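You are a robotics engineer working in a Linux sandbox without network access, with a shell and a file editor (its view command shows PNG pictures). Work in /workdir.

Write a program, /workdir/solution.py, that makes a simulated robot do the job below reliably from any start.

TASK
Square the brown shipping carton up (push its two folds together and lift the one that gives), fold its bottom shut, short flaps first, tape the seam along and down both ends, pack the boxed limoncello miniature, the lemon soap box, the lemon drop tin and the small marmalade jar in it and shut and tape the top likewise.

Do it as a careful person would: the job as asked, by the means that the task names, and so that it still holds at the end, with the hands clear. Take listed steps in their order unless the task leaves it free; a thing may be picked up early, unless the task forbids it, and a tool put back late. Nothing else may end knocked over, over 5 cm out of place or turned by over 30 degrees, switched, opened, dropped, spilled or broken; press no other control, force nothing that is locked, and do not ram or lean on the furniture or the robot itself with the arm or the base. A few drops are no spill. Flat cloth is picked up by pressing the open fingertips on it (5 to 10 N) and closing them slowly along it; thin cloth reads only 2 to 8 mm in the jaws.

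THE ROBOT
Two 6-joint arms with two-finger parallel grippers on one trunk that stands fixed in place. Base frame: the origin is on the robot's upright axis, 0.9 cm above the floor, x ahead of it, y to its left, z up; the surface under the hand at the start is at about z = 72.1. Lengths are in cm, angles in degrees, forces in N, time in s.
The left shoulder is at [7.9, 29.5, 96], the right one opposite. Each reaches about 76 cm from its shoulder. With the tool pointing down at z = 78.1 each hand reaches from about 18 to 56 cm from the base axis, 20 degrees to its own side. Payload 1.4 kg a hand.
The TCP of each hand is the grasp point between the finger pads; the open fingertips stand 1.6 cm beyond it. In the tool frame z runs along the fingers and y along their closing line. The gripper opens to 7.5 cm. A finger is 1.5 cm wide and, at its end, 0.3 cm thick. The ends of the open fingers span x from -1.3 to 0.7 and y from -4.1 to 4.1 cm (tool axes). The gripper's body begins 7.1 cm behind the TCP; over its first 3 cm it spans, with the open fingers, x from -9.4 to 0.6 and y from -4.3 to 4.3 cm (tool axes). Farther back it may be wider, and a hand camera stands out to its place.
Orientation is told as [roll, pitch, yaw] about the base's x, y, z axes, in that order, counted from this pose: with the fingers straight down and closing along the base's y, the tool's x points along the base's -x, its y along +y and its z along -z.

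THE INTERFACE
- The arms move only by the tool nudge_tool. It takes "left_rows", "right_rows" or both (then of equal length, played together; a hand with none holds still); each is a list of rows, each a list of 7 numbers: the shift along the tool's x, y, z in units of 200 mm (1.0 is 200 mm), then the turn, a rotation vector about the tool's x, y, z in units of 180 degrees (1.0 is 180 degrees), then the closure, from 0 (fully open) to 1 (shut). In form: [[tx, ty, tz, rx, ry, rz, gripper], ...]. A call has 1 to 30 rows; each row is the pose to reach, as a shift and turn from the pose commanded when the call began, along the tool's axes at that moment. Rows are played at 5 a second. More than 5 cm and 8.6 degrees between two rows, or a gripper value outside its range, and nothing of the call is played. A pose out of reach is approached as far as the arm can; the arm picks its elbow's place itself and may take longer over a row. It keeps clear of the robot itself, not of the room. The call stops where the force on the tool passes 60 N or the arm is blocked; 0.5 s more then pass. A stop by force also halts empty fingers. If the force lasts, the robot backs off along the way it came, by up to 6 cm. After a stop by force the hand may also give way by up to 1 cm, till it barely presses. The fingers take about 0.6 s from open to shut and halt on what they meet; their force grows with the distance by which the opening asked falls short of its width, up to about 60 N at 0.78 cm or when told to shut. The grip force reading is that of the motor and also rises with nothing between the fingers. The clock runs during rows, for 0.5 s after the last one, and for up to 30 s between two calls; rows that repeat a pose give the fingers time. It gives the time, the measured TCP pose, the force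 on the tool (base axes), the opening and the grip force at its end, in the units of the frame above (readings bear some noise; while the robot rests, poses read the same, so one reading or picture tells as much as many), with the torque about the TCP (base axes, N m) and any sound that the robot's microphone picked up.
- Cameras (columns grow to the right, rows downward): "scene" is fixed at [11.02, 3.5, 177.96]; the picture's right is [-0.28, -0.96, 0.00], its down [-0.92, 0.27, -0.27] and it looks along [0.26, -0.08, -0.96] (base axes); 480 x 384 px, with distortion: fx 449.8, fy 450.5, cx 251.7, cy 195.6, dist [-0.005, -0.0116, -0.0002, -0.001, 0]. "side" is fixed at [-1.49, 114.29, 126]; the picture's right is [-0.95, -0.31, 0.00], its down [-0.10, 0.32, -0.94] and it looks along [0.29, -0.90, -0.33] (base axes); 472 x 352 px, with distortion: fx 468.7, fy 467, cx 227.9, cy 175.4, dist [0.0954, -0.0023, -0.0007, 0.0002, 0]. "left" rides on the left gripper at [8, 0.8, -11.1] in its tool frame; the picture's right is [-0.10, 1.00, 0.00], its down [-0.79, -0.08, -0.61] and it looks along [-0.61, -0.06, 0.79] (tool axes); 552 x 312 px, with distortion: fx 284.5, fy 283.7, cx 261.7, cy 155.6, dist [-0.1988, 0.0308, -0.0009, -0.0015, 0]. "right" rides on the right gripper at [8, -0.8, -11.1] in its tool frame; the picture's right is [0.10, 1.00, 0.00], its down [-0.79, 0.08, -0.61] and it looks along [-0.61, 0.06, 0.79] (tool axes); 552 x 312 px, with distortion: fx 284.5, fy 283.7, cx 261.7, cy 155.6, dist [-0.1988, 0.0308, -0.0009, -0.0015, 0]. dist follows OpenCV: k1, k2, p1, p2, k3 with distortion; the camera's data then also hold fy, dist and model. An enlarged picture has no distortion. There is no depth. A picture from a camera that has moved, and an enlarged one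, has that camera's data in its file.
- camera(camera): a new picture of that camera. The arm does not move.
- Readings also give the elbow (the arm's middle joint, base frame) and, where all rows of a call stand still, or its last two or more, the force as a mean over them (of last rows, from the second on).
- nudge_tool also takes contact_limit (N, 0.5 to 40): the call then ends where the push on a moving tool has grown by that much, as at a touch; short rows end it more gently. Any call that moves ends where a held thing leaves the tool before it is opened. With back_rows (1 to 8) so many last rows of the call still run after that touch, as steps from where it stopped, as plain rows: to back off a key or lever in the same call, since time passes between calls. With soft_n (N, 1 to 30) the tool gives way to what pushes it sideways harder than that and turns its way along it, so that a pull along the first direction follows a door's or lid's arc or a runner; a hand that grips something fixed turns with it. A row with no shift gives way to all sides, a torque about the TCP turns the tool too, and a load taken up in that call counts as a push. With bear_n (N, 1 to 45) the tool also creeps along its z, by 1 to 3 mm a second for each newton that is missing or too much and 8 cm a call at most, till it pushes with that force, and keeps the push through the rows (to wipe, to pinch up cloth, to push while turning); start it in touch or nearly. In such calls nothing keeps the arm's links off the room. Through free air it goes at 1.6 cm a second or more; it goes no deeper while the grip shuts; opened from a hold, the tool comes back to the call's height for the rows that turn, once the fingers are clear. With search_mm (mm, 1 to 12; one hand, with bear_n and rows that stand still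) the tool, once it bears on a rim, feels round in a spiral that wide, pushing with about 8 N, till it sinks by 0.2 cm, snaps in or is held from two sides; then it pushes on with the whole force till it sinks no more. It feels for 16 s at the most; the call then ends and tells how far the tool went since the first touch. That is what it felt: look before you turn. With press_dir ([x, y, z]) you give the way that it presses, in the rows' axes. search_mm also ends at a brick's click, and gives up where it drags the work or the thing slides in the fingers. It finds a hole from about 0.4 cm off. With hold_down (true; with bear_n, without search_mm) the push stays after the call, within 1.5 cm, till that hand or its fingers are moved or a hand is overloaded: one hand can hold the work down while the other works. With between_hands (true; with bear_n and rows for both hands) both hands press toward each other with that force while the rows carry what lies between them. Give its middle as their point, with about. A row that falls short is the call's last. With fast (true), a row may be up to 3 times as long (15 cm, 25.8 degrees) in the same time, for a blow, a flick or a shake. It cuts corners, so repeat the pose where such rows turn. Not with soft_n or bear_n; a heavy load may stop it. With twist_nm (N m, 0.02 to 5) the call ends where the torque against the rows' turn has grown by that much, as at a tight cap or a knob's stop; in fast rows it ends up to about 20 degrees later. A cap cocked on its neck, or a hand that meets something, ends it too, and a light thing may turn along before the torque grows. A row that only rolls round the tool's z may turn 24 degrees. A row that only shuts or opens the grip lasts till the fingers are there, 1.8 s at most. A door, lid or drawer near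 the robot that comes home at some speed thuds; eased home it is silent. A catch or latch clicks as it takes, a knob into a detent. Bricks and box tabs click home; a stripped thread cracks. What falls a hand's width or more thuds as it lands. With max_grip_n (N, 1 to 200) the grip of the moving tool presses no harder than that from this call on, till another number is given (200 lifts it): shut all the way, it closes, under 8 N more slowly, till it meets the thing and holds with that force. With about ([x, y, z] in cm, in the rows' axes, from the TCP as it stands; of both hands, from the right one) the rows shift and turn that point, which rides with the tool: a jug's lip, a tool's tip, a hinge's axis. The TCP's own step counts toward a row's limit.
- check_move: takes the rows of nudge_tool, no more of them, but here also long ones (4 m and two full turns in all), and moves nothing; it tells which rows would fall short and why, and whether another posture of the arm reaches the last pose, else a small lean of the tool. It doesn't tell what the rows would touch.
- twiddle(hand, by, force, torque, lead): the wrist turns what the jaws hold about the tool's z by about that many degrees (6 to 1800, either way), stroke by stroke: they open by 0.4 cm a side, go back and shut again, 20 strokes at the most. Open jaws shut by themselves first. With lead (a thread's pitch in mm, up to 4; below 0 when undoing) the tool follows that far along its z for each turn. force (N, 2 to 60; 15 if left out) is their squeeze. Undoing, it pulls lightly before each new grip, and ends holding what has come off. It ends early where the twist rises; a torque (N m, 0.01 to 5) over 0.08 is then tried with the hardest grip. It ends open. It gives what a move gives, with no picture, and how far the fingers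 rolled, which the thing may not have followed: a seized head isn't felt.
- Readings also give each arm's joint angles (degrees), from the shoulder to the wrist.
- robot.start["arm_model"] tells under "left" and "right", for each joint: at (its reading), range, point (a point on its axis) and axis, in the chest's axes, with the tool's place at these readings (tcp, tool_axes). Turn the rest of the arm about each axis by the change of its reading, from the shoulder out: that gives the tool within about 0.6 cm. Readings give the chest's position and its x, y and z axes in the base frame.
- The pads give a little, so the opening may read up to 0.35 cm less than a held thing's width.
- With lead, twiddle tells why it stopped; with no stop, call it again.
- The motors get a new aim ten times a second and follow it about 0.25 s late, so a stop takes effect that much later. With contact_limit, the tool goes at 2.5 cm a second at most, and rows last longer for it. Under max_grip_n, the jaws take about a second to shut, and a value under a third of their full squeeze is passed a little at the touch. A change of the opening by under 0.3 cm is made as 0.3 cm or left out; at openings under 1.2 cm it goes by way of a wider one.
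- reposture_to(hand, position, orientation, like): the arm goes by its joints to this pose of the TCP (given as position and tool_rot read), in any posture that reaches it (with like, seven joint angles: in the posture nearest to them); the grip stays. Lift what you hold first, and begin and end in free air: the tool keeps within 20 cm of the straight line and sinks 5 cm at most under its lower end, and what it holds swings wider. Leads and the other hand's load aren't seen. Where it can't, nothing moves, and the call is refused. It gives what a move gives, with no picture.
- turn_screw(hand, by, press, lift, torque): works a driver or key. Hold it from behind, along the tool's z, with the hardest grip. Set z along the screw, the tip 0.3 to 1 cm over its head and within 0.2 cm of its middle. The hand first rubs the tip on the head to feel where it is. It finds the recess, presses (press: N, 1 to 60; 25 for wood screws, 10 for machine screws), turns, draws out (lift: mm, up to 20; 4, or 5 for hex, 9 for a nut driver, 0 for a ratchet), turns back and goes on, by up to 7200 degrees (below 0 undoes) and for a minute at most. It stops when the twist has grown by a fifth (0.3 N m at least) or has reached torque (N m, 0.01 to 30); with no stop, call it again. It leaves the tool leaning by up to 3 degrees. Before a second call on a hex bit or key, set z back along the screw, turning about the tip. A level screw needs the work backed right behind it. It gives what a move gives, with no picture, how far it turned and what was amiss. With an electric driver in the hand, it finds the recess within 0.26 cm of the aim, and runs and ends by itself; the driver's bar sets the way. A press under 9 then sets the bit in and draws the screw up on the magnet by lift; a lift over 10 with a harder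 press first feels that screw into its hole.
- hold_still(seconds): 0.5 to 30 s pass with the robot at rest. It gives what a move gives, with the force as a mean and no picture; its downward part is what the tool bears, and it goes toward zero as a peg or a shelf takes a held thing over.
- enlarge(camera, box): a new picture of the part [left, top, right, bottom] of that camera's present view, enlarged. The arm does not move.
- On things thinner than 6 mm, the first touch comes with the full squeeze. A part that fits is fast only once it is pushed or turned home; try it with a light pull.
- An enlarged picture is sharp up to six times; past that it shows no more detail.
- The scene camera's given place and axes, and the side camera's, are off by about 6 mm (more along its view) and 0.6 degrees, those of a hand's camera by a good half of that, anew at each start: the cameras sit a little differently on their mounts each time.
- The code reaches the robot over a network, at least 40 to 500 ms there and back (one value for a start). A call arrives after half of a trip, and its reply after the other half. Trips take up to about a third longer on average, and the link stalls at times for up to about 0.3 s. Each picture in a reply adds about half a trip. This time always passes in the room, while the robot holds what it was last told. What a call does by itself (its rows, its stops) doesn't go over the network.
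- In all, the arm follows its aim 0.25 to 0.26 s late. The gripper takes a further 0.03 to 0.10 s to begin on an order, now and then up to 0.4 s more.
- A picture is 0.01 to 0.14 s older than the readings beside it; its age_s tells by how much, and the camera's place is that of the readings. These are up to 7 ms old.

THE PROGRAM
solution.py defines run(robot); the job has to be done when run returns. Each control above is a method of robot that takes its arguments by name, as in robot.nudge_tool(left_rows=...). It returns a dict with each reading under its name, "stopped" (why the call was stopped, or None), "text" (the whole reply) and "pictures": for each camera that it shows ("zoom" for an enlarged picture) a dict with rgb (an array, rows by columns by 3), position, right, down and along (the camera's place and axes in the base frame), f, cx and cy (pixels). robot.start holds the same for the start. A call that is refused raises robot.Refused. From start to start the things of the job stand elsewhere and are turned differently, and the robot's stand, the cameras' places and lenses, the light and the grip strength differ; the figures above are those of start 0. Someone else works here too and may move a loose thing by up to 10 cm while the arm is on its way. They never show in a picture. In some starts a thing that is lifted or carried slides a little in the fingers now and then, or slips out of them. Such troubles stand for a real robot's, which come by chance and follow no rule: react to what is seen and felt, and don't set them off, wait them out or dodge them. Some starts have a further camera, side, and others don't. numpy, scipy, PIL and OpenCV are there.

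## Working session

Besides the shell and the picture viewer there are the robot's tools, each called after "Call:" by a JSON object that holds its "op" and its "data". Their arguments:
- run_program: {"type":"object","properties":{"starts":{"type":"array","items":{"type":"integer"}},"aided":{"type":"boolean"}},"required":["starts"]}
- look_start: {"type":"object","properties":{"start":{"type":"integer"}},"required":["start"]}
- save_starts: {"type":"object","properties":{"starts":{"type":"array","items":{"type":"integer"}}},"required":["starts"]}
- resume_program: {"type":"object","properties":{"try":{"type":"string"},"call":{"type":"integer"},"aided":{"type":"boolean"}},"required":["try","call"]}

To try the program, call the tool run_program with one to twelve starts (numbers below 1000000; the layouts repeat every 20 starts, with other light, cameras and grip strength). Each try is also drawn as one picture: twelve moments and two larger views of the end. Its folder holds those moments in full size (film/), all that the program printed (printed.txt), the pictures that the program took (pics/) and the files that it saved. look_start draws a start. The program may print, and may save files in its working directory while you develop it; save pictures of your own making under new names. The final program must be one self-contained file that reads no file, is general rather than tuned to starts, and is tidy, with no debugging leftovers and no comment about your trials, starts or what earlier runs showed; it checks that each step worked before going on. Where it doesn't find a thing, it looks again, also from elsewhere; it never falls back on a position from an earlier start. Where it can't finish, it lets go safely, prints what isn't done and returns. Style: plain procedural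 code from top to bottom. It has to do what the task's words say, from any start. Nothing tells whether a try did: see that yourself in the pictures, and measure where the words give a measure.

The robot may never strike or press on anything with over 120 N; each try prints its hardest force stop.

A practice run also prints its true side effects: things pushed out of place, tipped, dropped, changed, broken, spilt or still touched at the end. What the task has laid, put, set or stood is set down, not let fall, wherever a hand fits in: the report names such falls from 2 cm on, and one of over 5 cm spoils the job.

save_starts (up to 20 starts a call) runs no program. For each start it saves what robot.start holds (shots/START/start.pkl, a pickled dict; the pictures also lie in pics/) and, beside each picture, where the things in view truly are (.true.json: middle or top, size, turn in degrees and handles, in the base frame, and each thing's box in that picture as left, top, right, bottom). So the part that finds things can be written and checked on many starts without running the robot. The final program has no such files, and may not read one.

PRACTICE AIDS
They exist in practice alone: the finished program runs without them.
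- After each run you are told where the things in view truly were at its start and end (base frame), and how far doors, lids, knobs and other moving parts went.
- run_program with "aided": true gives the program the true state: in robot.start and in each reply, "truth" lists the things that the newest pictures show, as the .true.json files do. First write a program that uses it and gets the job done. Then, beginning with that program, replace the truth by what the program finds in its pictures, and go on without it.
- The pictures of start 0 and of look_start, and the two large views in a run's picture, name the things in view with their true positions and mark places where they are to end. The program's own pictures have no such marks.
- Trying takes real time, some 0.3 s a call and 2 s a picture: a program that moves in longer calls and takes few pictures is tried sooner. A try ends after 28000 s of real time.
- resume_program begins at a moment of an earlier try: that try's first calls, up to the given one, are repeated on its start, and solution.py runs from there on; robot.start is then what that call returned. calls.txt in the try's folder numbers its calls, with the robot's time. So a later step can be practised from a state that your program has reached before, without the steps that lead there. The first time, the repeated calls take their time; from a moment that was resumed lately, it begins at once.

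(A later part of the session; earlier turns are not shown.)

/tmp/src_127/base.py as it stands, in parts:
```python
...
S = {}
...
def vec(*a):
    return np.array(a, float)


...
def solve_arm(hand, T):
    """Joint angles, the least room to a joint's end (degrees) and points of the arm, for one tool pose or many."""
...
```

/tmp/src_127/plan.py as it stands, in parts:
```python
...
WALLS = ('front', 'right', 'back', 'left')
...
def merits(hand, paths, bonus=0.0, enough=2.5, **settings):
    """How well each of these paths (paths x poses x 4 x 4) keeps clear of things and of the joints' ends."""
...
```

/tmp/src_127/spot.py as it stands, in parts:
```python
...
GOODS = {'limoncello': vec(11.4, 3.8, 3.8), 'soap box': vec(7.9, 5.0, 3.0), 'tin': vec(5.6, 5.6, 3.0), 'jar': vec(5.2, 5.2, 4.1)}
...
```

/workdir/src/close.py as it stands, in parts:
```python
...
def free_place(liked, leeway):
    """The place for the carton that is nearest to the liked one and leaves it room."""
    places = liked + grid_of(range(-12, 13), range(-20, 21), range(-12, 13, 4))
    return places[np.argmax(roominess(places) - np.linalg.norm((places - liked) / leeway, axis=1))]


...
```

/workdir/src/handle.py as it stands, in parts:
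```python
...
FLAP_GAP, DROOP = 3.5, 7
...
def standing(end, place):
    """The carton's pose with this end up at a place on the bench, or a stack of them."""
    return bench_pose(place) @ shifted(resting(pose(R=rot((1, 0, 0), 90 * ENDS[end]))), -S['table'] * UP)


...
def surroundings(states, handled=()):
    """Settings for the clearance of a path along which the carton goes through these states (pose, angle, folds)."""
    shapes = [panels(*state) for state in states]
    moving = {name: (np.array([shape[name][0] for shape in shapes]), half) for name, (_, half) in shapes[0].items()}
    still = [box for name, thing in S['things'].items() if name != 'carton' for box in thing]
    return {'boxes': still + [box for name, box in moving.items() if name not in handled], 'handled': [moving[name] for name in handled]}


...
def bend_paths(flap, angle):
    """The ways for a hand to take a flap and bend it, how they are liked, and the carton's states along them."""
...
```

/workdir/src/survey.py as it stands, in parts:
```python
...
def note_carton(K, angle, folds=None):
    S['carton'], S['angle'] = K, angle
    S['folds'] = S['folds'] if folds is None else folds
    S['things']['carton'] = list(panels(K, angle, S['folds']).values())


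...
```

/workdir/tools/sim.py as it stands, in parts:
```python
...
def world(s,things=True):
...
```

```bash
cd /workdir && wc -l src/*.py && grep -n "def " src/handle.py src/close.py && sed -n '/^def bend_paths/,/^def push_flaps/p' src/handle.py
```

```text
   429 src/base.py
   110 src/close.py
   231 src/dev.py
   121 src/find.py
   419 src/handle.py
    78 src/main.py
   220 src/pack.py
   179 src/plan.py
   191 src/see.py
   107 src/spot.py
   226 src/square.py
   186 src/survey.py
   288 src/tape.py
  2785 total
src/handle.py:8:def resting(K, angle=90.0, folds=None):
src/handle.py:14:def standing(end, place):
src/handle.py:19:def carton_place():
src/handle.py:23:def roominess(places, points=STANDING_OUTLINE, overhang=0):
src/handle.py:29:def fit_carton(view, guess, spread, angle_spread, flaps):
src/handle.py:33:    def state(v):
src/handle.py:42:def agreement(view, state):
src/handle.py:49:def brownest_place(view, near):
src/handle.py:62:def see_carton(spread=1.5, angle_spread=2.0, flaps=(), caught=()):
src/handle.py:96:def surroundings(states, handled=()):
src/handle.py:104:def flap_grips(flap, bent=0.0):
src/handle.py:112:def carton_way(K, goal, lift):
src/handle.py:125:def plan_carry(K, goal, flaps, opening):
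src/handle.py:149:def carry_carton(goals, flaps):
src/handle.py:171:def slide_carton(goal):
src/handle.py:187:def shift_carton(end, place, leeway=1.0):
src/handle.py:199:def gripping(turns, push):
src/handle.py:204:def lay_carton():
src/handle.py:235:def stand_carton(end):
src/handle.py:253:def flap_point(flap, angle, along, radius, side=1.0):
src/handle.py:258:def best_hand(paths, bonus=0.0, enough=2.0, hands=HANDS, **settings):
src/handle.py:266:def with_flap(flap, angle):
src/handle.py:270:def bend_paths(flap, angle):
src/handle.py:281:def bend_along(hand, path):
src/handle.py:292:def bend(flap, angles=(60, 53, 46)):
src/handle.py:305:def bend_over(flap, angle, short):
src/handle.py:328:def resting_angle(angle):
src/handle.py:333:def push_flaps(walls, end, angle, propped=None):
src/handle.py:342:    def points(hand, first, last, count):
src/handle.py:348:    def directions(hand, done):
src/handle.py:389:def crease(flap, angle):
src/handle.py:418:def seam_point(end, along, rise=0.0):
src/close.py:3:def taping_place(end):
src/close.py:16:def free_place(liked, leeway):
src/close.py:22:def least_fold(flaps):
src/close.py:26:def fold_short_flaps(end, angle):
src/close.py:53:def fold_long_flaps(end):
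src/close.py:67:def shut_bottom():
src/close.py:79:def shut_top():
src/close.py:95:def tape_end(end):
def bend_paths(flap, angle):
    """The ways for a hand to take a flap and bend it, how they are liked, and the carton's states along them."""
    fold, rest = S['folds'].get(flap, 0.0), resting_angle(angle)
    now = max(fold, 0) if flap[0] in LONG else fold
    states = [with_flap(flap, a) for a in (now, *np.linspace(now, angle, 5), rest, rest)]
    turns = [panels(*state)[flap][0] @ inv(panels(*states[0])[flap][0]) @ S['carton'] for state in states]
    grips = flap_grips(flap, now - fold)
    paths = [[T @ shifted(G, 4.5 * out * (k in (0, 7))) for k, T in enumerate(turns)] for G, out, _ in grips]
    return np.array(paths), np.array([liking / 3 for _, _, liking in grips]), states


def bend_along(hand, path):
    travel(hand, path[0], FLAP_GAP)
    move(speed=6, **{hand: path[1]})
    grip(wait=5, **{hand: 0})
    move(speed=6, turn_speed=25, wait=2, **{hand: list(path[2:6])})
    shot(None, 16); S['did'] = 'bend'  #dev
    move(speed=6, turn_speed=25, **{hand: path[6]})
    grip(**{hand: FLAP_GAP})
    move(speed=8, **{hand: path[7]})


def bend(flap, angles=(60, 53, 46)):
    """A hand takes a flap by its faces and turns it about its crease, to the first of these angles for which there is room."""
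    for angle in angles:
        paths, bonus, states = bend_paths(flap, angle)
        hand, k, merit = best_hand(paths, bonus, opening=FLAP_GAP, **surroundings(states))
        if merit > bonus[k] - 1:
            break
    bend_along(hand, paths[k])
    S['did'] += ' %d' % angle  #dev
    note_carton(*states[-1])
    park(hand)


def bend_over(flap, angle, short):
    """The hand on a short flap's side pushes it level and holds it there, while the other hand bends a long flap over it."""
    now, places, holder, bender = S['folds'][short], (-2, 0, 2), short[0], other(short[0])
    note_carton(*with_flap(short, 95))
    paths, bonus, states = bend_paths(flap, angle)
    turns = slanted(range(0, 360, 15), (16, 24, 32, 40, 48), range(0, 360, 20))
    pins = np.concatenate([placed([flap_point(short, 95, along, 4.8)] * len(states), turns) for along in places])
    pair = choose_pair({holder: pins, bender: paths}, {holder: -2 * pins[:, 0, 2, 2], bender: bonus}, opening=FLAP_GAP, touching=True,
                       **surroundings(states, [short]))
    along = at(inv(panels(S['carton'], S['angle'])[short][0]) @ pair[holder][0], TIP)[0]
    way = placed([flap_point(short, a, along, 4.8) for a in np.linspace(now - 20, 100, 8)], pair[holder][0, :3, :3])
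    note_carton(*with_flap(short, now))
    travel(holder, way[0], 0.1)
    follow(**{holder: way[1:]})
    note_carton(*states[0])
    bend_along(bender, pair[bender])
    note_carton(*states[-1])
    park(bender)
    move(speed=5, **{holder: [way[-3], way[-3] @ pose((0, 0, -8))]})
    note_carton(*with_flap(short, 84))
    park(holder)


def resting_angle(angle):
    """How far a flap stays bent after it has been bent so far."""
    return 0.6 * angle - 5 * np.sign(angle)


def push_flaps(walls, end, angle, propped=None):
```

```bash
cd /workdir && sed -n '/^def fold_short_flaps/,/^def tape_end/p' src/close.py; cat /tmp/t9.py; diff -r /tmp/src_127 src | head -300
```

```text
def fold_short_flaps(end, angle):
    """Bends the two flaps a little, each by itself, and then pushes both in so far; if they jam, one after the other.

    A flap that stays upright after its bend has caught on the ends of the long flaps, which are then spread."""
    flaps, jammed, bent = [(wall, end) for wall in SHORT], False, []
    enough = dict.fromkeys(flaps, resting_angle(angle) - 13)
    for _ in range(10):
        flap, (propped, _) = sorted(flaps, key=lambda f: least_fold([f]) - enough[f])
        if least_fold([flap]) > enough[flap]:
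            return
        if least_fold([flap]) < 6 and flap in bent:
            bent = []
            for wall in LONG:
                bend((wall, end), [-23])
                see_carton(flaps=[(wall, end)])
        upright = [flap] * int(least_fold([flap]) < 13)
        if upright:
            bend(flap)
            bent.append(flap)
        elif push_flaps(SHORT, end, angle, propped if jammed else None):
            enough.update(dict.fromkeys([flap] if jammed else flaps, 42))
        else:
            jammed = True
        see_carton(flaps=[f for f in flaps if not 35 < least_fold([f]) < 50], caught=upright)
    raise Failed('the short %s flaps do not stay folded' % end)


def fold_long_flaps(end):
    """Pushes the more upright flap down, or the other one first if it jams."""
    jammed = None
    for _ in range(8):
        wall, propped = sorted(LONG, key=lambda w: least_fold([(w, end)]))
        if least_fold([(wall, end)]) > 38:
            return
        if wall == jammed and least_fold([(propped, end)]) <= 38:
            wall, propped = propped, wall
        jammed = None if push_flaps(LONG, end, 88, propped) else wall
        see_carton(flaps=[(wall, end), (propped, end)])
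    raise Failed('the long %s flaps do not stay folded' % end)


def shut_bottom():
    stand_carton('bottom')
    if least_fold([(wall, 'bottom') for wall in LONG]) < 13:
        shift_carton('bottom', taping_place('bottom'))
        fold_short_flaps('bottom', 118)
        for wall in SHORT:
            crease((wall, 'bottom'), 158)
            see_carton()
        shift_carton('bottom', taping_place('bottom'))
    fold_long_flaps('bottom')


def shut_top():
    """The goods leave room to crease only one short flap; the other is held down while the first long flap goes over it."""
    for _ in range(3):
        if least_fold([('front', 'top')]) < 13:
            shift_carton('top', free_place(vec(42, -18, -83), (4, 6, 8)))
            fold_short_flaps('top', 108)
            springy = SHORT[:1] if crease(('right', 'top'), 158) else SHORT
            see_carton()
            for wall, angle in zip(springy, (52, 60)):
                bend_over(('front', 'top'), angle, (wall, 'top'))
                see_carton(flaps=[('front', 'top')])
    if least_fold([('back', 'top')]) < 13:
        shift_carton('top', taping_place('top'))
    fold_long_flaps('top')


def tape_end(end):
import os,sys
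os.environ['PARTS']='base plan see spot find survey square handle tape close pack main dev'
exec(open('/workdir/tools/lib.py').read()); exec(open('/workdir/tools/sim.py').read())
def see_carton(*a,caught=(),**k):
    if S['folds'].get(('front','top'),0)>=0: note_carton(S['carton'],S['angle'],{**S['folds'],**dict.fromkeys(caught,-7)})
def crease(flap,a): note_carton(*with_flap(flap,88)); return True
say=print; print=nothing
for s in map(int,sys.argv[1:]):
    world(s); S['verbose']=0
    for n in GOODS: S['things'].pop(n); S['poses'].pop(n)
    note_carton(standing('top',free_place(vec(42,-18,-83),(4,6,8))),88,{**{(w,'bottom'):90 for w in WALLS},('left','top'):-28,('right','top'):-28}); LOG.clear()
    try: shut_top(); r='ok'
    except Failed as e: r='FAIL %s %s'%(e,whence(e))
    say(s,r,' '.join('%s.%s(%.1f,%.0f)'%(a[:6],h[0],f,m) for a,h,f,m in LOG if a.startswith('bend')),flush=True)
diff -r /tmp/src_127/close.py src/close.py
27,28c27,30
<     """Bends the two flaps a little, each by itself, and then pushes both in so far; if they jam, one after the other."""
<     flaps, jammed = [(wall, end) for wall in SHORT], False
---
>     """Bends the two flaps a little, each by itself, and then pushes both in so far; if they jam, one after the other.
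> 
>     A flap that stays upright after its bend has caught on the ends of the long flaps, which are then spread."""
>     flaps, jammed, bent = [(wall, end) for wall in SHORT], False, []
30c32
<     for _ in range(8):
---
>     for _ in range(10):
34c36,42
<         if least_fold([flap]) < 13:
---
>         if least_fold([flap]) < 6 and flap in bent:
>             bent = []
>             for wall in LONG:
>                 bend((wall, end), [-23])
>                 see_carton(flaps=[(wall, end)])
>         upright = [flap] * int(least_fold([flap]) < 13)
>         if upright:
35a44
>             bent.append(flap)
40c49
<         see_carton(flaps=[f for f in flaps if not 35 < least_fold([f]) < 50])
---
>         see_carton(flaps=[f for f in flaps if not 35 < least_fold([f]) < 50], caught=upright)
diff -r /tmp/src_127/handle.py src/handle.py
62,63c62,65
< def see_carton(spread=1.5, angle_spread=2.0, flaps=()):
<     """Finds the carton again, first as it should or may well be and then anywhere near, with its squareness and these flaps' angles."""
---
> def see_carton(spread=1.5, angle_spread=2.0, flaps=(), caught=()):
>     """Finds the carton again, first as it should or may well be and then anywhere near, with its squareness and these flaps' angles.
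> 
>     Flaps that may have caught on their way in are also tried upright."""
69a72,74
>     if caught:
>         fits.append(fit_carton(view, (likely, expected, {**S['folds'], **dict.fromkeys(caught, -6)}), spread, angle_spread, flaps))
>         fits = [max(fits, key=lambda fit: agreement(view, fit[1]))]
85c90
<         folds[flap] = max((folds[flap], *np.linspace(0, folds[flap] - 12 * np.sign(folds[flap]), 20)),
---
>         folds[flap] = max((folds[flap], *(np.linspace(0, folds[flap], 26) - 12 * np.sign(folds[flap]))),
267c272,273
<     now, rest = S['folds'].get(flap, 0.0), resting_angle(angle)
---
>     fold, rest = S['folds'].get(flap, 0.0), resting_angle(angle)
>     now = max(fold, 0) if flap[0] in LONG else fold
270c276
<     grips = flap_grips(flap)
---
>     grips = flap_grips(flap, now - fold)
286,288c292,294
< def bend(flap):
<     """A hand takes a flap by its faces and turns it in about its crease, as far as there is room."""
<     for angle in (60, 53, 46):
---
> def bend(flap, angles=(60, 53, 46)):
>     """A hand takes a flap by its faces and turns it about its crease, to the first of these angles for which there is room."""
>     for angle in angles:
diff -r /tmp/src_127/pack.py src/pack.py
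94c94
<     return GOODS[name] * np.clip(1.012 * -b / (2 * a), 0.92, 1.08) if max(scores) > ALIKE[name] and a < 0 else S['sizes'][name]
---
>     return GOODS[name] * np.clip(1.012 * -b / (2 * a), 0.92, 1.08) if max(scores) > 0.42 and a < -5 else S['sizes'][name]
99c99
<     for opening in S['sizes'][name][1] - vec(0.32, 0.45) if name == FRAIL else [0]:
---
>     for opening in S['sizes'][name][1] - vec(0.32, 0.45, 0.65, 1) if name == FRAIL else [0]:
118c118
<     if not (astride and 0.75 < gap(hand) / width < 1.2 + 0.3 * (name in STURDY)):
---
>     if not (astride and 0.7 < gap(hand) / width < 1.2 + 0.3 * (name in STURDY)):
218a219,220
>     if 'crack' in S['heard']:
>         print('Trouble: one of the goods has cracked')
diff -r /tmp/src_127/survey.py src/survey.py
39c39
<     unseen = ring[sample(view['hidden'], project(view, ring)[0], 1) > 0]
---
>     unseen = ring[(sample(view['hidden'], project(view, ring)[0], 1) > 0) & (np.abs(ring[:, 1]) < max(abs(middle[1]) + 1, 52))]
149c149,152
<     note_thing('gun', seek('gun', middle - (0, 35, 0), 42, [view]))
---
>     if 'gun' in S['poses']:
>         see_thing('gun')
>     else:
>         note_thing('gun', seek('gun', middle - (0, 35, 0), 42, [view]))
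diff -r /tmp/src_127/tape.py src/tape.py
176c176
<     miss, depths = np.zeros(3), []
---
>     miss, depths, rips = np.zeros(3), [], []
180a181
>         rips.append(S['heard'].count('rip'))
187c188,189
<         if depths[-1] > 3:
---
>         dragged = normal is UP and rips[-4:] == [S['heard'].count('rip')] * 4
>         if depths[-1] > 3 or dragged:
195c197
<     """Of these poses, the one in which the left hand presses best while the gun passes these stations."""
---
>     """Of these poses, the one in which the left hand presses best while the gun passes these stations. A weak hold calls for a light push."""
202a205
>     S['slippery'] |= bool(share[k] < 0.76)
```

```bash
cd /workdir && sed -n '/^def flap_grips/,/^def carton_way/p' src/handle.py; sed -n '/^def see_carton/,/^def flap_grips/p' src/handle.py; sed 's/^    if S\[.folds.\].get.*$/    pass/' /tmp/t9.py > /tmp/t9n.py; (time python3 /tmp/t9n.py 12 2 19) 2>&1 | tail -8 & (python3 /tmp/t9.py 12 2 19 2>&1 | tail -5); wait
```

```text
def flap_grips(flap, bent=0.0):
    """Tool poses, in the carton's frame, that hold a flap by its faces, the way out from it and how they are liked."""
    F, half = panels(np.eye(4), S['angle'], {flap: S['folds'].get(flap, 0) + bent})[flap]
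    out = vec(0, ENDS[flap[1]], 0)
    return [(F @ placed(out * (FLAP / 2 - 2.8) + (along * (half[0] - 2.5), 0, 0), rot(UP, slant) @ axes(-out, (side, 0, 0))), F[:3, :3] @ out,
             -abs(along) - abs(slant) / 60) for along in np.linspace(-1, 1, 7) for slant in range(-80, 81, 10) for side in (1, -1)]


def carton_way(K, goal, lift):
def see_carton(spread=1.5, angle_spread=2.0, flaps=(), caught=()):
    """Finds the carton again, first as it should or may well be and then anywhere near, with its squareness and these flaps' angles.

    Flaps that may have caught on their way in are also tried upright."""
    park(*HANDS)
    guesses, dice = S.pop('outcomes', [(S['carton'], S['angle'])]), np.random.default_rng(0)
    likely, expected = guesses[0]
    view = look('scene', likely[:3, 3], 26)
    keep_sight([view], guesses, spread, angle_spread, flaps); tries = 0  #dev
    fits = [fit_carton(view, (*guess, S['folds']), spread, angle_spread, flaps) for guess in guesses]
    if caught:
        fits.append(fit_carton(view, (likely, expected, {**S['folds'], **dict.fromkeys(caught, -6)}), spread, angle_spread, flaps))
        fits = [max(fits, key=lambda fit: agreement(view, fit[1]))]
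    if max(share for share, _ in fits) < 0.55:
        middle = brownest_place(look(), likely[:3, 3])
        view = look('scene', middle, 26)
        axis = likely[:3, 0] * np.sign(np.cross(UP, middle - likely[:3, 3]) @ likely[:3, 0])
        for wide in np.linspace(0, 1, 50) ** 0.5:
            for K, angle in guesses + [(turned(likely, middle, axis, 90 if wide < 0.85 else -90), expected)] * int(wide > 0.6):
                K = pose(middle + 2.5 * wide * dice.normal(size=3), rot(UP, 35 * wide * dice.normal()) @ K[:3, :3])
                fits.append(fit_carton(view, (K, angle * (1 + wide * dice.normal() / 6), S['folds']), 3, angle_spread + 8, flaps))
                tries += 1  #dev
            if max(share for share, _ in fits) > max(0.42, 0.7 - 0.5 * wide):
                break
    share, (K, angle, folds) = max(fits, key=lambda fit: fit[0])
    if share < 0.32:
        raise Failed('the carton is not to be seen')
    for flap in flaps:
        folds[flap] = max((folds[flap], *(np.linspace(0, folds[flap], 26) - 12 * np.sign(folds[flap]))),
                          key=lambda a: agreement(view, (K, angle, {**folds, flap: a})) + 3 * (a == folds[flap]))
    note_carton(K, angle, folds)
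    dbg_sight(flaps, share, tries)  #dev


def surroundings(states, handled=()):
    """Settings for the clearance of a path along which the carton goes through these states (pose, angle, folds)."""
    shapes = [panels(*state) for state in states]
    moving = {name: (np.array([shape[name][0] for shape in shapes]), half) for name, (_, half) in shapes[0].items()}
    still = [box for name, thing in S['things'].items() if name != 'carton' for box in thing]
    return {'boxes': still + [box for name, box in moving.items() if name not in handled], 'handled': [moving[name] for name in handled]}


def flap_grips(flap, bent=0.0):
12 FAIL the right hand cannot reach where it should go    FAILED [64] travel:117 < travel:16 < bend_along:282 < bend_over:320 < shut_top:88 bend.r(1.2,9) bend.r(0.2,14) bend_o.l(1.4,8) bend_o.r(-0.5,-35)
2 FAIL the right hand cannot reach where it should go    FAILED [64] within_reach:272 < play:350 < travel:123 < travel:16 < bend_along:282 < bend_over:320 < shut_top:88 bend.r(1.2,8) bend.r(0.6,3) bend_o.l(1.1,43) bend_o.r(0.6,-10)
19 ok bend.r(0.7,4) bend.r(0.6,15) bend_o.l(1.1,58) bend_o.r(-1.9,5)

real	0m8.765s
user	0m8.547s
sys	0m0.175s
12 FAIL the right hand cannot reach where it should go    FAILED [99] travel:117 < travel:16 < bend_along:282 < bend_over:320 < shut_top:88 bend.r(1.2,9) bend.r(0.2,14) bend.l(-0.5,28) bend.l(1.4,27) bend.r(0.1,26) bend.r(0.7,18) bend_o.l(1.5,28) bend_o.r(-0.4,-35)
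2 FAIL the right hand cannot reach where it should go    FAILED [100] within_reach:272 < play:350 < travel:123 < travel:16 < bend_along:282 < bend_over:320 < shut_top:88 bend.r(1.2,8) bend.r(0.8,3) bend.l(0.3,4) bend.l(1.4,28) bend.r(0.1,27) bend.r(0.7,20) bend_o.l(1.5,35) bend_o.r(0.7,-10)
19 ok bend.r(0.7,4) bend.r(0.3,14) bend.l(0.3,15) bend.l(1.5,32) bend.r(0.1,28) bend.r(0.7,24) bend_o.l(1.5,43) bend_o.r(-1.9,5)
```

```bash
cd /workdir && cat tools/dry.py | head -60; (python3 tools/dry.py 12 2>&1 | tail -12 > /tmp/d12.txt) & (python3 tools/dry.py 2 2>&1 | tail -12 > /tmp/d2.txt); wait; cut -c1-600 /tmp/d12.txt /tmp/d2.txt
```

```text
import os,sys,traceback
os.environ['PARTS']='base plan see spot find survey square handle tape close pack main dev'
exec(open('/workdir/tools/lib.py').read()); exec(open('/workdir/tools/sim.py').read())
def see_carton(*a,**k):
    park(*HANDS)
    d=S.pop('did','')
    if d.startswith('carry') and V: say('   ',d)
_tp=taping_place
def taping_place(e):
    p=_tp(e); say(fm(p,0),'%.1f/%.0f'%CAND[-1][2:4],end=' '); return p
_tr=transfer
def transfer(hand,name,place,start,end,wary):
    G=S['poses'][name]; R=G[:3,:3].T@start[:3,:3]
    b=[x for k,t in S['things'].items() if k!=name for x in t]
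    m=[merits(hand,raised(hand,T[None],r),enough=1.5,opening=o,boxes=b,touching=True,partner=False)[0] for T,r,o in ((start,(0,3,7),7.5),(end,(0,5,10),GOODS[name][1]+1))]
    if os.environ.get('P'): say('%s.%s(%.1f %.1f p%.0f t%.0f)'%(name[:3],hand[0],*m,math.degrees(math.atan2(R[2,0],-R[2,2])),math.degrees(math.asin(R[2,1]))),end=' ')
    return _tr(hand,name,place,start,end,wary)
def see_close(*a): return True
def see_thing(n,*a,**k): park(*HANDS); S['looks'][n]=0
def exact_size(n): return S['sizes'][n]
_gap=gap
def gap(hand):
    f=sys._getframe(1)
    return GOODS[f.f_locals['name']][1] if f.f_code.co_name=='transfer' else GUN_HANDLE if f.f_code.co_name in ('take_gun','swing_gun') else 0.25 if f.f_code.co_name=='carry_carton' else _gap(hand)
say=print; V=int(os.environ.get('V',0))
if not V: print=nothing
for s in map(int,sys.argv[1:]):
    world(s); S['gun home']=S['poses']['gun']; S['verbose']=V; t=time.time()
    C=bench_frame(); note_carton(*opened(bench_pose(squaring_place(vec(*C[:2,3],heading(C[:3,0])))[0]),90)); err=''
    for st in STEPS[2:]:
        try: st[1](*st[2:])
        except Exception as e:
            err='FAILED '+repr(e)+' < '.join('%s:%d'%(f.name,f.lineno) for f in traceback.extract_tb(e.__traceback__)[:0:-1]); break
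    say(s,'%.0fs'%(time.time()-t),S['robot'].n,' '.join('%s.%s(%.1f,%.0f)'%(w,h[0],f,r) for w,h,f,r in LOG if (f<0.4+9*(w=='bend' and 'B' in os.environ) or r<7) and w!='squaring_hands'),err,flush=True)
(42 -28 -54) 4.5/20 (42 -28 -54) 4.5/20 (42 -28 -54) 4.5/20 (32 -24 -57) 1.3/13 (32 -24 -57) 1.3/13 12 50s 616 plan_carry.r(2.1,4) swing_gun.r(7.1,3) lay_carton.r(-1.0,5) bend.r(0.2,25) bend_over.r(0.3,6) swing_gun.r(7.1,3) 
(39 -22 -54) 5.4/25 (39 -22 -54) 5.4/25 (39 -22 -54) 5.4/25 (39 -21 -50) 1.0/17 (39 -21 -50) 1.0/17 2 55s 673 lay_carton.r(0.1,6) bend.r(0.2,28) 
```

```bash
cd /workdir && sed -n '/^def merits/,/^def travel/p' src/plan.py; sed -n 1,24p src/close.py; cat tools/sim.py | head -70
```

```text
def merits(hand, paths, bonus=0.0, enough=2.5, **settings):
    """How well each of these paths (paths x poses x 4 x 4) keeps clear of things and of the joints' ends."""
    room = solve_arm(hand, paths)[1].min(1)
    able = room > 3
    free = np.full(len(paths), -99.0)
    if able.any():
        free[able] = clearance(hand, paths[able], **settings)[1].min(1)
    least = np.minimum(free, room / 6)
    return np.minimum(least, enough) + 3 * np.minimum(least - 0.5, 0) + 0.05 * np.minimum(free, 6) + 0.01 * np.minimum(room, 30) + bonus


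def choose(hand, paths, bonus=0.0, enough=2.5, **settings):
    """Which of these paths is the best, and its merit."""
    merit = merits(hand, paths, bonus, enough, **settings)
    k = np.argmax(merit)
    dbg_choice(hand, paths[k], settings)  #dev
    return k, merit[k]


def pairs_apart(lefts, rights, opening):
    """The least distance between the two arms, for each of the left paths with each of the right; the fingers may come nearer."""
    (ours, radii), (theirs, _) = balls_as_read('left', lefts, opening), balls_as_read('right', rights, opening)
    radii, theirs = np.float32(radii - 0.8 * (np.arange(len(radii)) < PALM)), np.float32(theirs)
    return np.array([(ball_distances(balls, theirs) - (radii + radii[:, None])).reshape(len(rights), -1).min(1) for balls in np.float32(ours)])


def choose_pair(paths, bonus, enough=1.5, **settings):
    """The best two paths to be played together, one of each hand's."""
    best = {}
    for hand in HANDS:
        merit = merits(hand, paths[hand], bonus[hand], enough, partner=False, **settings)
        order = np.argsort(-merit)[:max(1, np.sum(merit > merit.max() - 4))]
        order = order[np.unique(np.geomspace(1, len(order), 70).astype(int) - 1)]
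        best[hand] = paths[hand][order], merit[order]
    free = pairs_apart(best['left'][0], best['right'][0], settings['opening'])
    total = best['left'][1][:, None] + best['right'][1] + np.minimum(free, 5) + 3 * np.minimum(free - 3.5, 0)
    pair = {hand: best[hand][0][k] for hand, k in zip(HANDS, np.unravel_index(total.argmax(), total.shape))}
    for h in HANDS: dbg_choice(h, pair[h], dict(settings, partner=False))  #dev
    if S.get('verbose', 0) > 1: print('   apart %.1f' % arms_apart(*pair.values()).min())  #dev
    return pair
# ---------------------------------------------------------------- shutting an end

def taping_place(end):
    """A place for the carton where the gun has a clear run over it, passing just in front of the left arm that holds it."""
    places = grid_of(range(32, 56), range(-36, -3), (4, 7))
    away = places[:, :2] - FEET['left'][:2]
    places[:, 2] += np.degrees(np.arctan2(away[:, 1], away[:, 0]))
    gun = [(25, 0, 17), (-34, 0, 12) if end == 'bottom' else (19, 0, 8)]
    merit = roominess(places, np.vstack([STANDING_OUTLINE, gun]), [0] * len(STANDING_OUTLINE) + [50, 50])
    merit -= np.maximum(np.linalg.norm(away, axis=1) - 60, 0) / 3 + np.linalg.norm((places - (45, -15, -46)) / (12, 12, 20), axis=1)
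    stations = [gun_over(end, *place) for place in ((-3 - END_WALL, -4), (-END_WALL, 1), (END_WALL, 1), (END_WALL, -LEGS[end]))] + [cutting(end, 26)]
    paths = standing(end, places)[:, None] @ inv(S['carton']) @ stations @ GUN_GRIP
    return places[choose('right', paths, merit, 4, opening=GUN_HANDLE, boxes=boxes_but('carton', 'gun'), partner=False)[0]]


def free_place(liked, leeway):
    """The place for the carton that is nearest to the liked one and leaves it room."""
    places = liked + grid_of(range(-12, 13), range(-20, 21), range(-12, 13, 4))
    return places[np.argmax(roominess(places) - np.linalg.norm((places - liked) / leeway, axis=1))]


def least_fold(flaps):
    return min(S['folds'].get(flap, 0) for flap in flaps)

"""stand-in world for planning tests: exec after lib.py"""
import inspect as _i
LOG=[]
def _who():
    f=sys._getframe(2)
    while f.f_code.co_name in('choose','choose_pair','best_hand','<dictcomp>','<listcomp>'): f=f.f_back
    return f.f_code.co_name
def dbg_choice(hand,path,settings):
    room,free=clearance(hand,path,**settings); CAND.append((_who(),hand,free.min(),room.min(),path[0]))
CAND=[]
_travel=travel
def travel(hand,goal,*a,**kw):
    c=[(sum(apart(goal,x[4]))-0.01*min(x[2],x[3]/6),x) for x in CAND if x[1]==hand]
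    if c and min(k for k,x in c)<20:
        LOG.append(min(c,key=lambda k:k[0])[1][:4]); CAND[:]=[x for x in CAND if x[1]!=hand and x[0] in('push_flaps','lay_carton','bend_over')]
    _travel(hand,goal,*a,**kw)
class Ideal:
    def __init__(s,st): s.start=st; s.n=0
    def __getattr__(s,n):
        def c(**k):
            s.n+=1; r=dict(s.start); r['text']='clock'; r['heard']='rip'+' snap'*(sys._getframe(3).f_locals.get('tilt',0)>0)
            for h in HANDS:
                T=S['sent'][h]; r[h+'_position']=list(T[:3,3]); r[h+'_tool_rot']=list(Rotation.from_matrix(T[:3,:3]@FINGERS_DOWN).as_euler('xyz',degrees=True)); r[h+'_finger_gap']=S['gap'][h]
            return r
        return c
def nothing(*a,**k): return ''
shot=true_carton=checkpoint=fl=dbg=look=nothing
def see_carton(*a,**k): return S['carton']
def see_flat_carton(*a,**k): park(*HANDS)
def seek(name,*a,**k): return S['poses'][name]
def world(s,things=True):
    V,T,L=survey_of(s); S['robot']=Ideal(S['robot'].start); TRUTH.clear(); TRUTH.update(T); z=S['table']=L['ctr'][2]; LOG.clear()
    F,(yaw,d)=pickle.load(open(f'/workdir/tools/sv{s}.pkl','rb')); S['edge']=toward(yaw),d
    S['sizes']=dict(GOODS)
    if things:
        for n in GOODS: note_thing(n,true_good(n))
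        for n in ('leaflet','board'): note_thing(n,F[n])
        note_thing('gun',gun0() if 'blue tape gun' in TRUTH else F['gun'])
    note_carton(*opened(pose(L['ctr'],rot(UP,L['yaw'])),2)); park(*HANDS)
def top_view(extra=()):
    im=np.full(MAP.shape[:2]+(3,),255,np.uint8); n,d=S['edge']; t=np.cross(UP,n); cv2.line(im,mp(d*n+100*t),mp(d*n-100*t),(255,0,255),1)
    for y in (30,-30): cv2.circle(im,mp((6,y)),105,(0,200,0),1)
    for b in boxes_but('carton')+[PLATE]: cv2.polylines(im,[cv2.convexHull(np.array([mp(p) for p in at(b[0],CUBE*b[1])]))],True,(0,0,0),1)
    for pts,c in extra: cv2.polylines(im,[cv2.convexHull(np.array([mp(p) for p in pts]))],True,c,1)
    return im
def tape_shows(e): return True
_n=[0]
def rips_heard(): _n[0]+=9; return _n[0]
look_at_legs=nothing
check_loads=nothing
def grip_force(h): return 5
_roller_now=roller_now
def roller_now():
    f=sys._getframe(1)
    return at(f.f_locals['G'],ROLLER) if f.f_code.co_name=='roll' else _roller_now()
glance_at=nothing
```

```bash
cd /workdir && cat > /tmp/t11.py <<'E'
import os,sys
os.environ['PARTS']='base plan see spot find survey square handle tape close pack main dev'
exec(open('/workdir/tools/lib.py').read()); exec(open('/workdir/tools/sim.py').read())
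say=print; print=nothing
for s in map(int,sys.argv[1:]):
    world(s); S['verbose']=0
    for n in GOODS: S['things'].pop(n); S['poses'].pop(n)
    p=free_place(vec(42,-18,-83),(4,6,8))
    for ang in (88,90):
      for f0 in (0,4,-9):
        note_carton(standing('top',p),ang,{**{(w,'bottom'):90 for w in WALLS},('left','top'):95,('right','top'):88,('front','top'):f0,('back','top'):f0})
        paths,bonus,states=bend_paths(('front','top'),52)
        room=solve_arm('right',paths)[1].min(1)
        m=merits('right',paths,bonus,1.5,partner=False,opening=FLAP_GAP,touching=True,**surroundings(states,[('left','top')]))
        say(s,p,ang,f0,'room max %.1f n>3 %d'%(room.max(),(room>3).sum()),'merit %.1f'%m.max(),flush=True)
E
python3 /tmp/t11.py 12 2 19; sed -n '/^def solve_arm/,/^def /p' src/base.py; grep -h "bend_over\|'top'" runs/*127*/*/printed.txt 2>/dev/null | head; ls | head -30
```

```text
12 [ 43. -27. -83.] 88 0 room max -2.5 n>3 0 merit -402.7
12 [ 43. -27. -83.] 88 4 room max 21.5 n>3 122 merit 1.1
12 [ 43. -27. -83.] 88 -9 room max 14.2 n>3 80 merit 1.2
12 [ 43. -27. -83.] 90 0 room max 14.5 n>3 80 merit 0.5
12 [ 43. -27. -83.] 90 4 room max 21.8 n>3 123 merit 1.2
12 [ 43. -27. -83.] 90 -9 room max 14.5 n>3 80 merit 1.2
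2 [ 40. -26. -83.] 88 0 room max 2.0 n>3 0 merit -402.5
2 [ 40. -26. -83.] 88 4 room max 24.6 n>3 134 merit 1.4
2 [ 40. -26. -83.] 88 -9 room max 17.9 n>3 120 merit 1.4
2 [ 40. -26. -83.] 90 0 room max 18.0 n>3 120 merit 0.7
2 [ 40. -26. -83.] 90 4 room max 24.7 n>3 134 merit 1.4
2 [ 40. -26. -83.] 90 -9 room max 18.0 n>3 120 merit 1.4
19 [ 43. -17. -83.] 88 0 room max 15.7 n>3 11 merit -7.6
19 [ 43. -17. -83.] 88 4 room max 30.2 n>3 119 merit 1.5
19 [ 43. -17. -83.] 88 -9 room max 26.3 n>3 72 merit 1.3
19 [ 43. -17. -83.] 90 0 room max 26.0 n>3 72 merit 1.1
19 [ 43. -17. -83.] 90 4 room max 29.8 n>3 119 merit 1.5
19 [ 43. -17. -83.] 90 -9 room max 26.0 n>3 72 merit 1.3
def solve_arm(hand, T):
    """Joint angles, the least room to a joint's end (degrees) and points of the arm, for one tool pose or many."""
    side, foot = SIDE[hand], FEET[hand] + S['shifts'][hand]
    x, y, z = T[..., :3, 0], T[..., :3, 1], T[..., :3, 2]
    wrist = T[..., :3, 3] + T[..., :3, :3] @ WRIST_IN_TOOL
    azimuth = np.arctan2(wrist[..., 1] - foot[1], wrist[..., 0] - foot[0])
    out = np.stack([np.cos(azimuth), np.sin(azimuth), 0 * azimuth], -1)
    across = np.stack([-out[..., 1], out[..., 0], out[..., 2]], -1)

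    def way(angle):
        return out * np.sin(angle)[..., None] + UP * np.cos(angle)[..., None]

    lean = np.arcsin(np.clip((z * across).sum(-1), -1, 1))
    pitch = np.arctan2((z * out).sum(-1), z[..., 2]) % (2 * math.pi)
    shoulder = foot + 2 * out
    bend = wrist - WRIST_LINK * way(pitch)
    r, h = ((bend - shoulder) * out).sum(-1), bend[..., 2] - foot[2]
    span = np.hypot(r, h)
    knee = np.arccos(np.clip((span ** 2 - UPPER_ARM ** 2 - FOREARM ** 2) / (2 * UPPER_ARM * FOREARM), -1, 1))
    lift = np.arctan2(r, h) - np.arctan2(FOREARM * np.sin(knee), UPPER_ARM + FOREARM * np.cos(knee))
    back = way(pitch + math.pi / 2)
    roll = np.arctan2((back * y).sum(-1), (back * x).sum(-1))
    knee = knee + math.radians(ELBOW_OFFSET)
    q = np.degrees(np.stack([-side * azimuth, lift, knee, pitch - lift - knee, math.pi / 2 + side * lean, side * roll], -1))
    ends = JOINT_RANGE + np.abs(S['offsets'][hand])[:, None] * (1, -1)
    room = np.minimum(np.minimum(q - ends[:, 0], ends[:, 1] - q).min(-1), 6 * (UPPER_ARM + FOREARM - span))
    elbow = shoulder + UPPER_ARM * way(lift)
    crook = elbow + 6 * way(lift + knee - math.pi / 2) + 3 * way(lift + knee)
    return q, room, np.stack([shoulder, elbow, crook, bend, bend - 5.5 * back, wrist - 6 * back, wrist], -2)


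ARM_CHAIN = np.array([(1 - t) * np.eye(7)[a] + t * np.eye(7)[b] for a, b, ts in (
    (0, 1, (0.4, 0.6, 0.8, 1)), (2, 3, (0, 0.2, 0.4, 0.6, 0.8, 1)), (4, 5, (0.3, 1)), (5, 6, (1,))) for t in ts])
ARM_RADII = vec(3.8, 3.8, 4, 4.8, 4.2, 3.6, 3.4, 3.4, 3.6, 4.2, 3, 3.7, 3.5)
PLATE = (pose((4, 0, 82.2)), vec(12, 42, 3.3))


FINGER = np.array([(0.45, 1.4, 0.2), (0.3, 0, 0.3), (-1, 0, 0.3), (-1.8, -0.9, 0.4), (0.1, -1.8, 0.55), (-2.6, -1.8, 0.55), (-0.1, -2.8, 0.7),
                   (-3.6, -2.8, 0.7), (-0.3, -3.8, 0.9), (-2.3, -3.8, 0.9), (-4.6, -3.8, 0.9), (-6.3, -5, 1), (-0.5, -6, 1.2), (-3, -6, 1.2),
                   (-5.6, -6, 1.2), (-8.2, -6.2, 1.2)])
PALM = 2 * len(FINGER)


def hand_balls(hand, opening):
exp
pics
runs
shots
solution.py
src
start0
tools
view
```

```bash
cd /workdir && sed -i 's/^    note_carton(standing/    for _ in (0,1): note_carton(standing/' /tmp/t9.py && (python3 /tmp/t9.py 12 2 19 0 2>&1 | tail -5) & (cd /workdir; sleep 1; python3 /tmp/t9.py 5 13 8 7 2>&1 | tail -5); wait
```

```text
5 ok bend.r(1.2,7) bend.r(0.2,25) bend.l(1.1,13) bend.r(1.5,21) bend.r(0.1,34) bend.r(0.7,21) bend_o.l(1.5,42) bend_o.r(1.7,10)
13 ok bend.r(1.4,16) bend.r(0.9,6) bend.l(0.3,9) bend.r(1.5,23) bend.r(0.1,25) bend.r(0.7,25) bend_o.l(1.8,49) bend_o.r(1.5,9)
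8 ok bend.r(1.2,9) bend.r(0.4,26) bend.l(1.1,11) bend.r(1.5,22) bend.r(0.1,34) bend.r(0.7,24) bend_o.l(1.5,41) bend_o.r(1.7,9)
7 ok bend.r(1.2,6) bend.r(0.4,26) bend.l(1.1,4) bend.r(1.5,20) bend.r(0.1,36) bend.r(0.7,22) bend_o.l(1.5,42) bend_o.r(0.7,8)
12 FAIL no clear way for the left hand    FAILED [132] route:94 < route:95 < route:95 < travel:120 < travel:16 < push_flaps:361 < fold_long_flaps:62 < shut_top:92 bend.r(1.4,12) bend.r(0.8,16) bend.l(-0.0,4) bend.r(1.5,22) bend.r(0.1,26) bend.r(0.7,21) bend_o.l(1.8,52) bend_o.r(1.1,6)
2 ok bend.r(1.4,12) bend.r(0.8,20) bend.l(0.3,12) bend.r(1.5,23) bend.r(0.1,27) bend.r(0.7,25) bend_o.l(1.5,35) bend_o.r(1.3,7)
19 ok bend.r(1.2,6) bend.r(0.3,26) bend.l(1.1,7) bend.r(1.5,21) bend.r(0.1,36) bend.r(0.7,21) bend_o.l(1.5,42) bend_o.r(1.7,8)
0 ok bend.r(1.2,10) bend.r(0.4,26) bend.l(1.1,11) bend.r(1.5,22) bend.r(0.1,34) bend.r(0.7,25) bend_o.l(1.5,41) bend_o.r(1.7,10)
```

```bash
cd /workdir && python3 tools/build.py final && python3 -m pyflakes solution.py 2>&1 | head; wc -l solution.py; grep -n "#dev\|dbg\|TRUTH\|truth" solution.py | head; cp solution.py /tmp/solution_131.py; rm -rf /tmp/src_131; cp -r src /tmp/src_131; python3 -c "import solution"; ls runs | tail -3
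```

```text
python3.13: No module named pyflakes
2531 solution.py
129_start212
129_start219
129_start232
```

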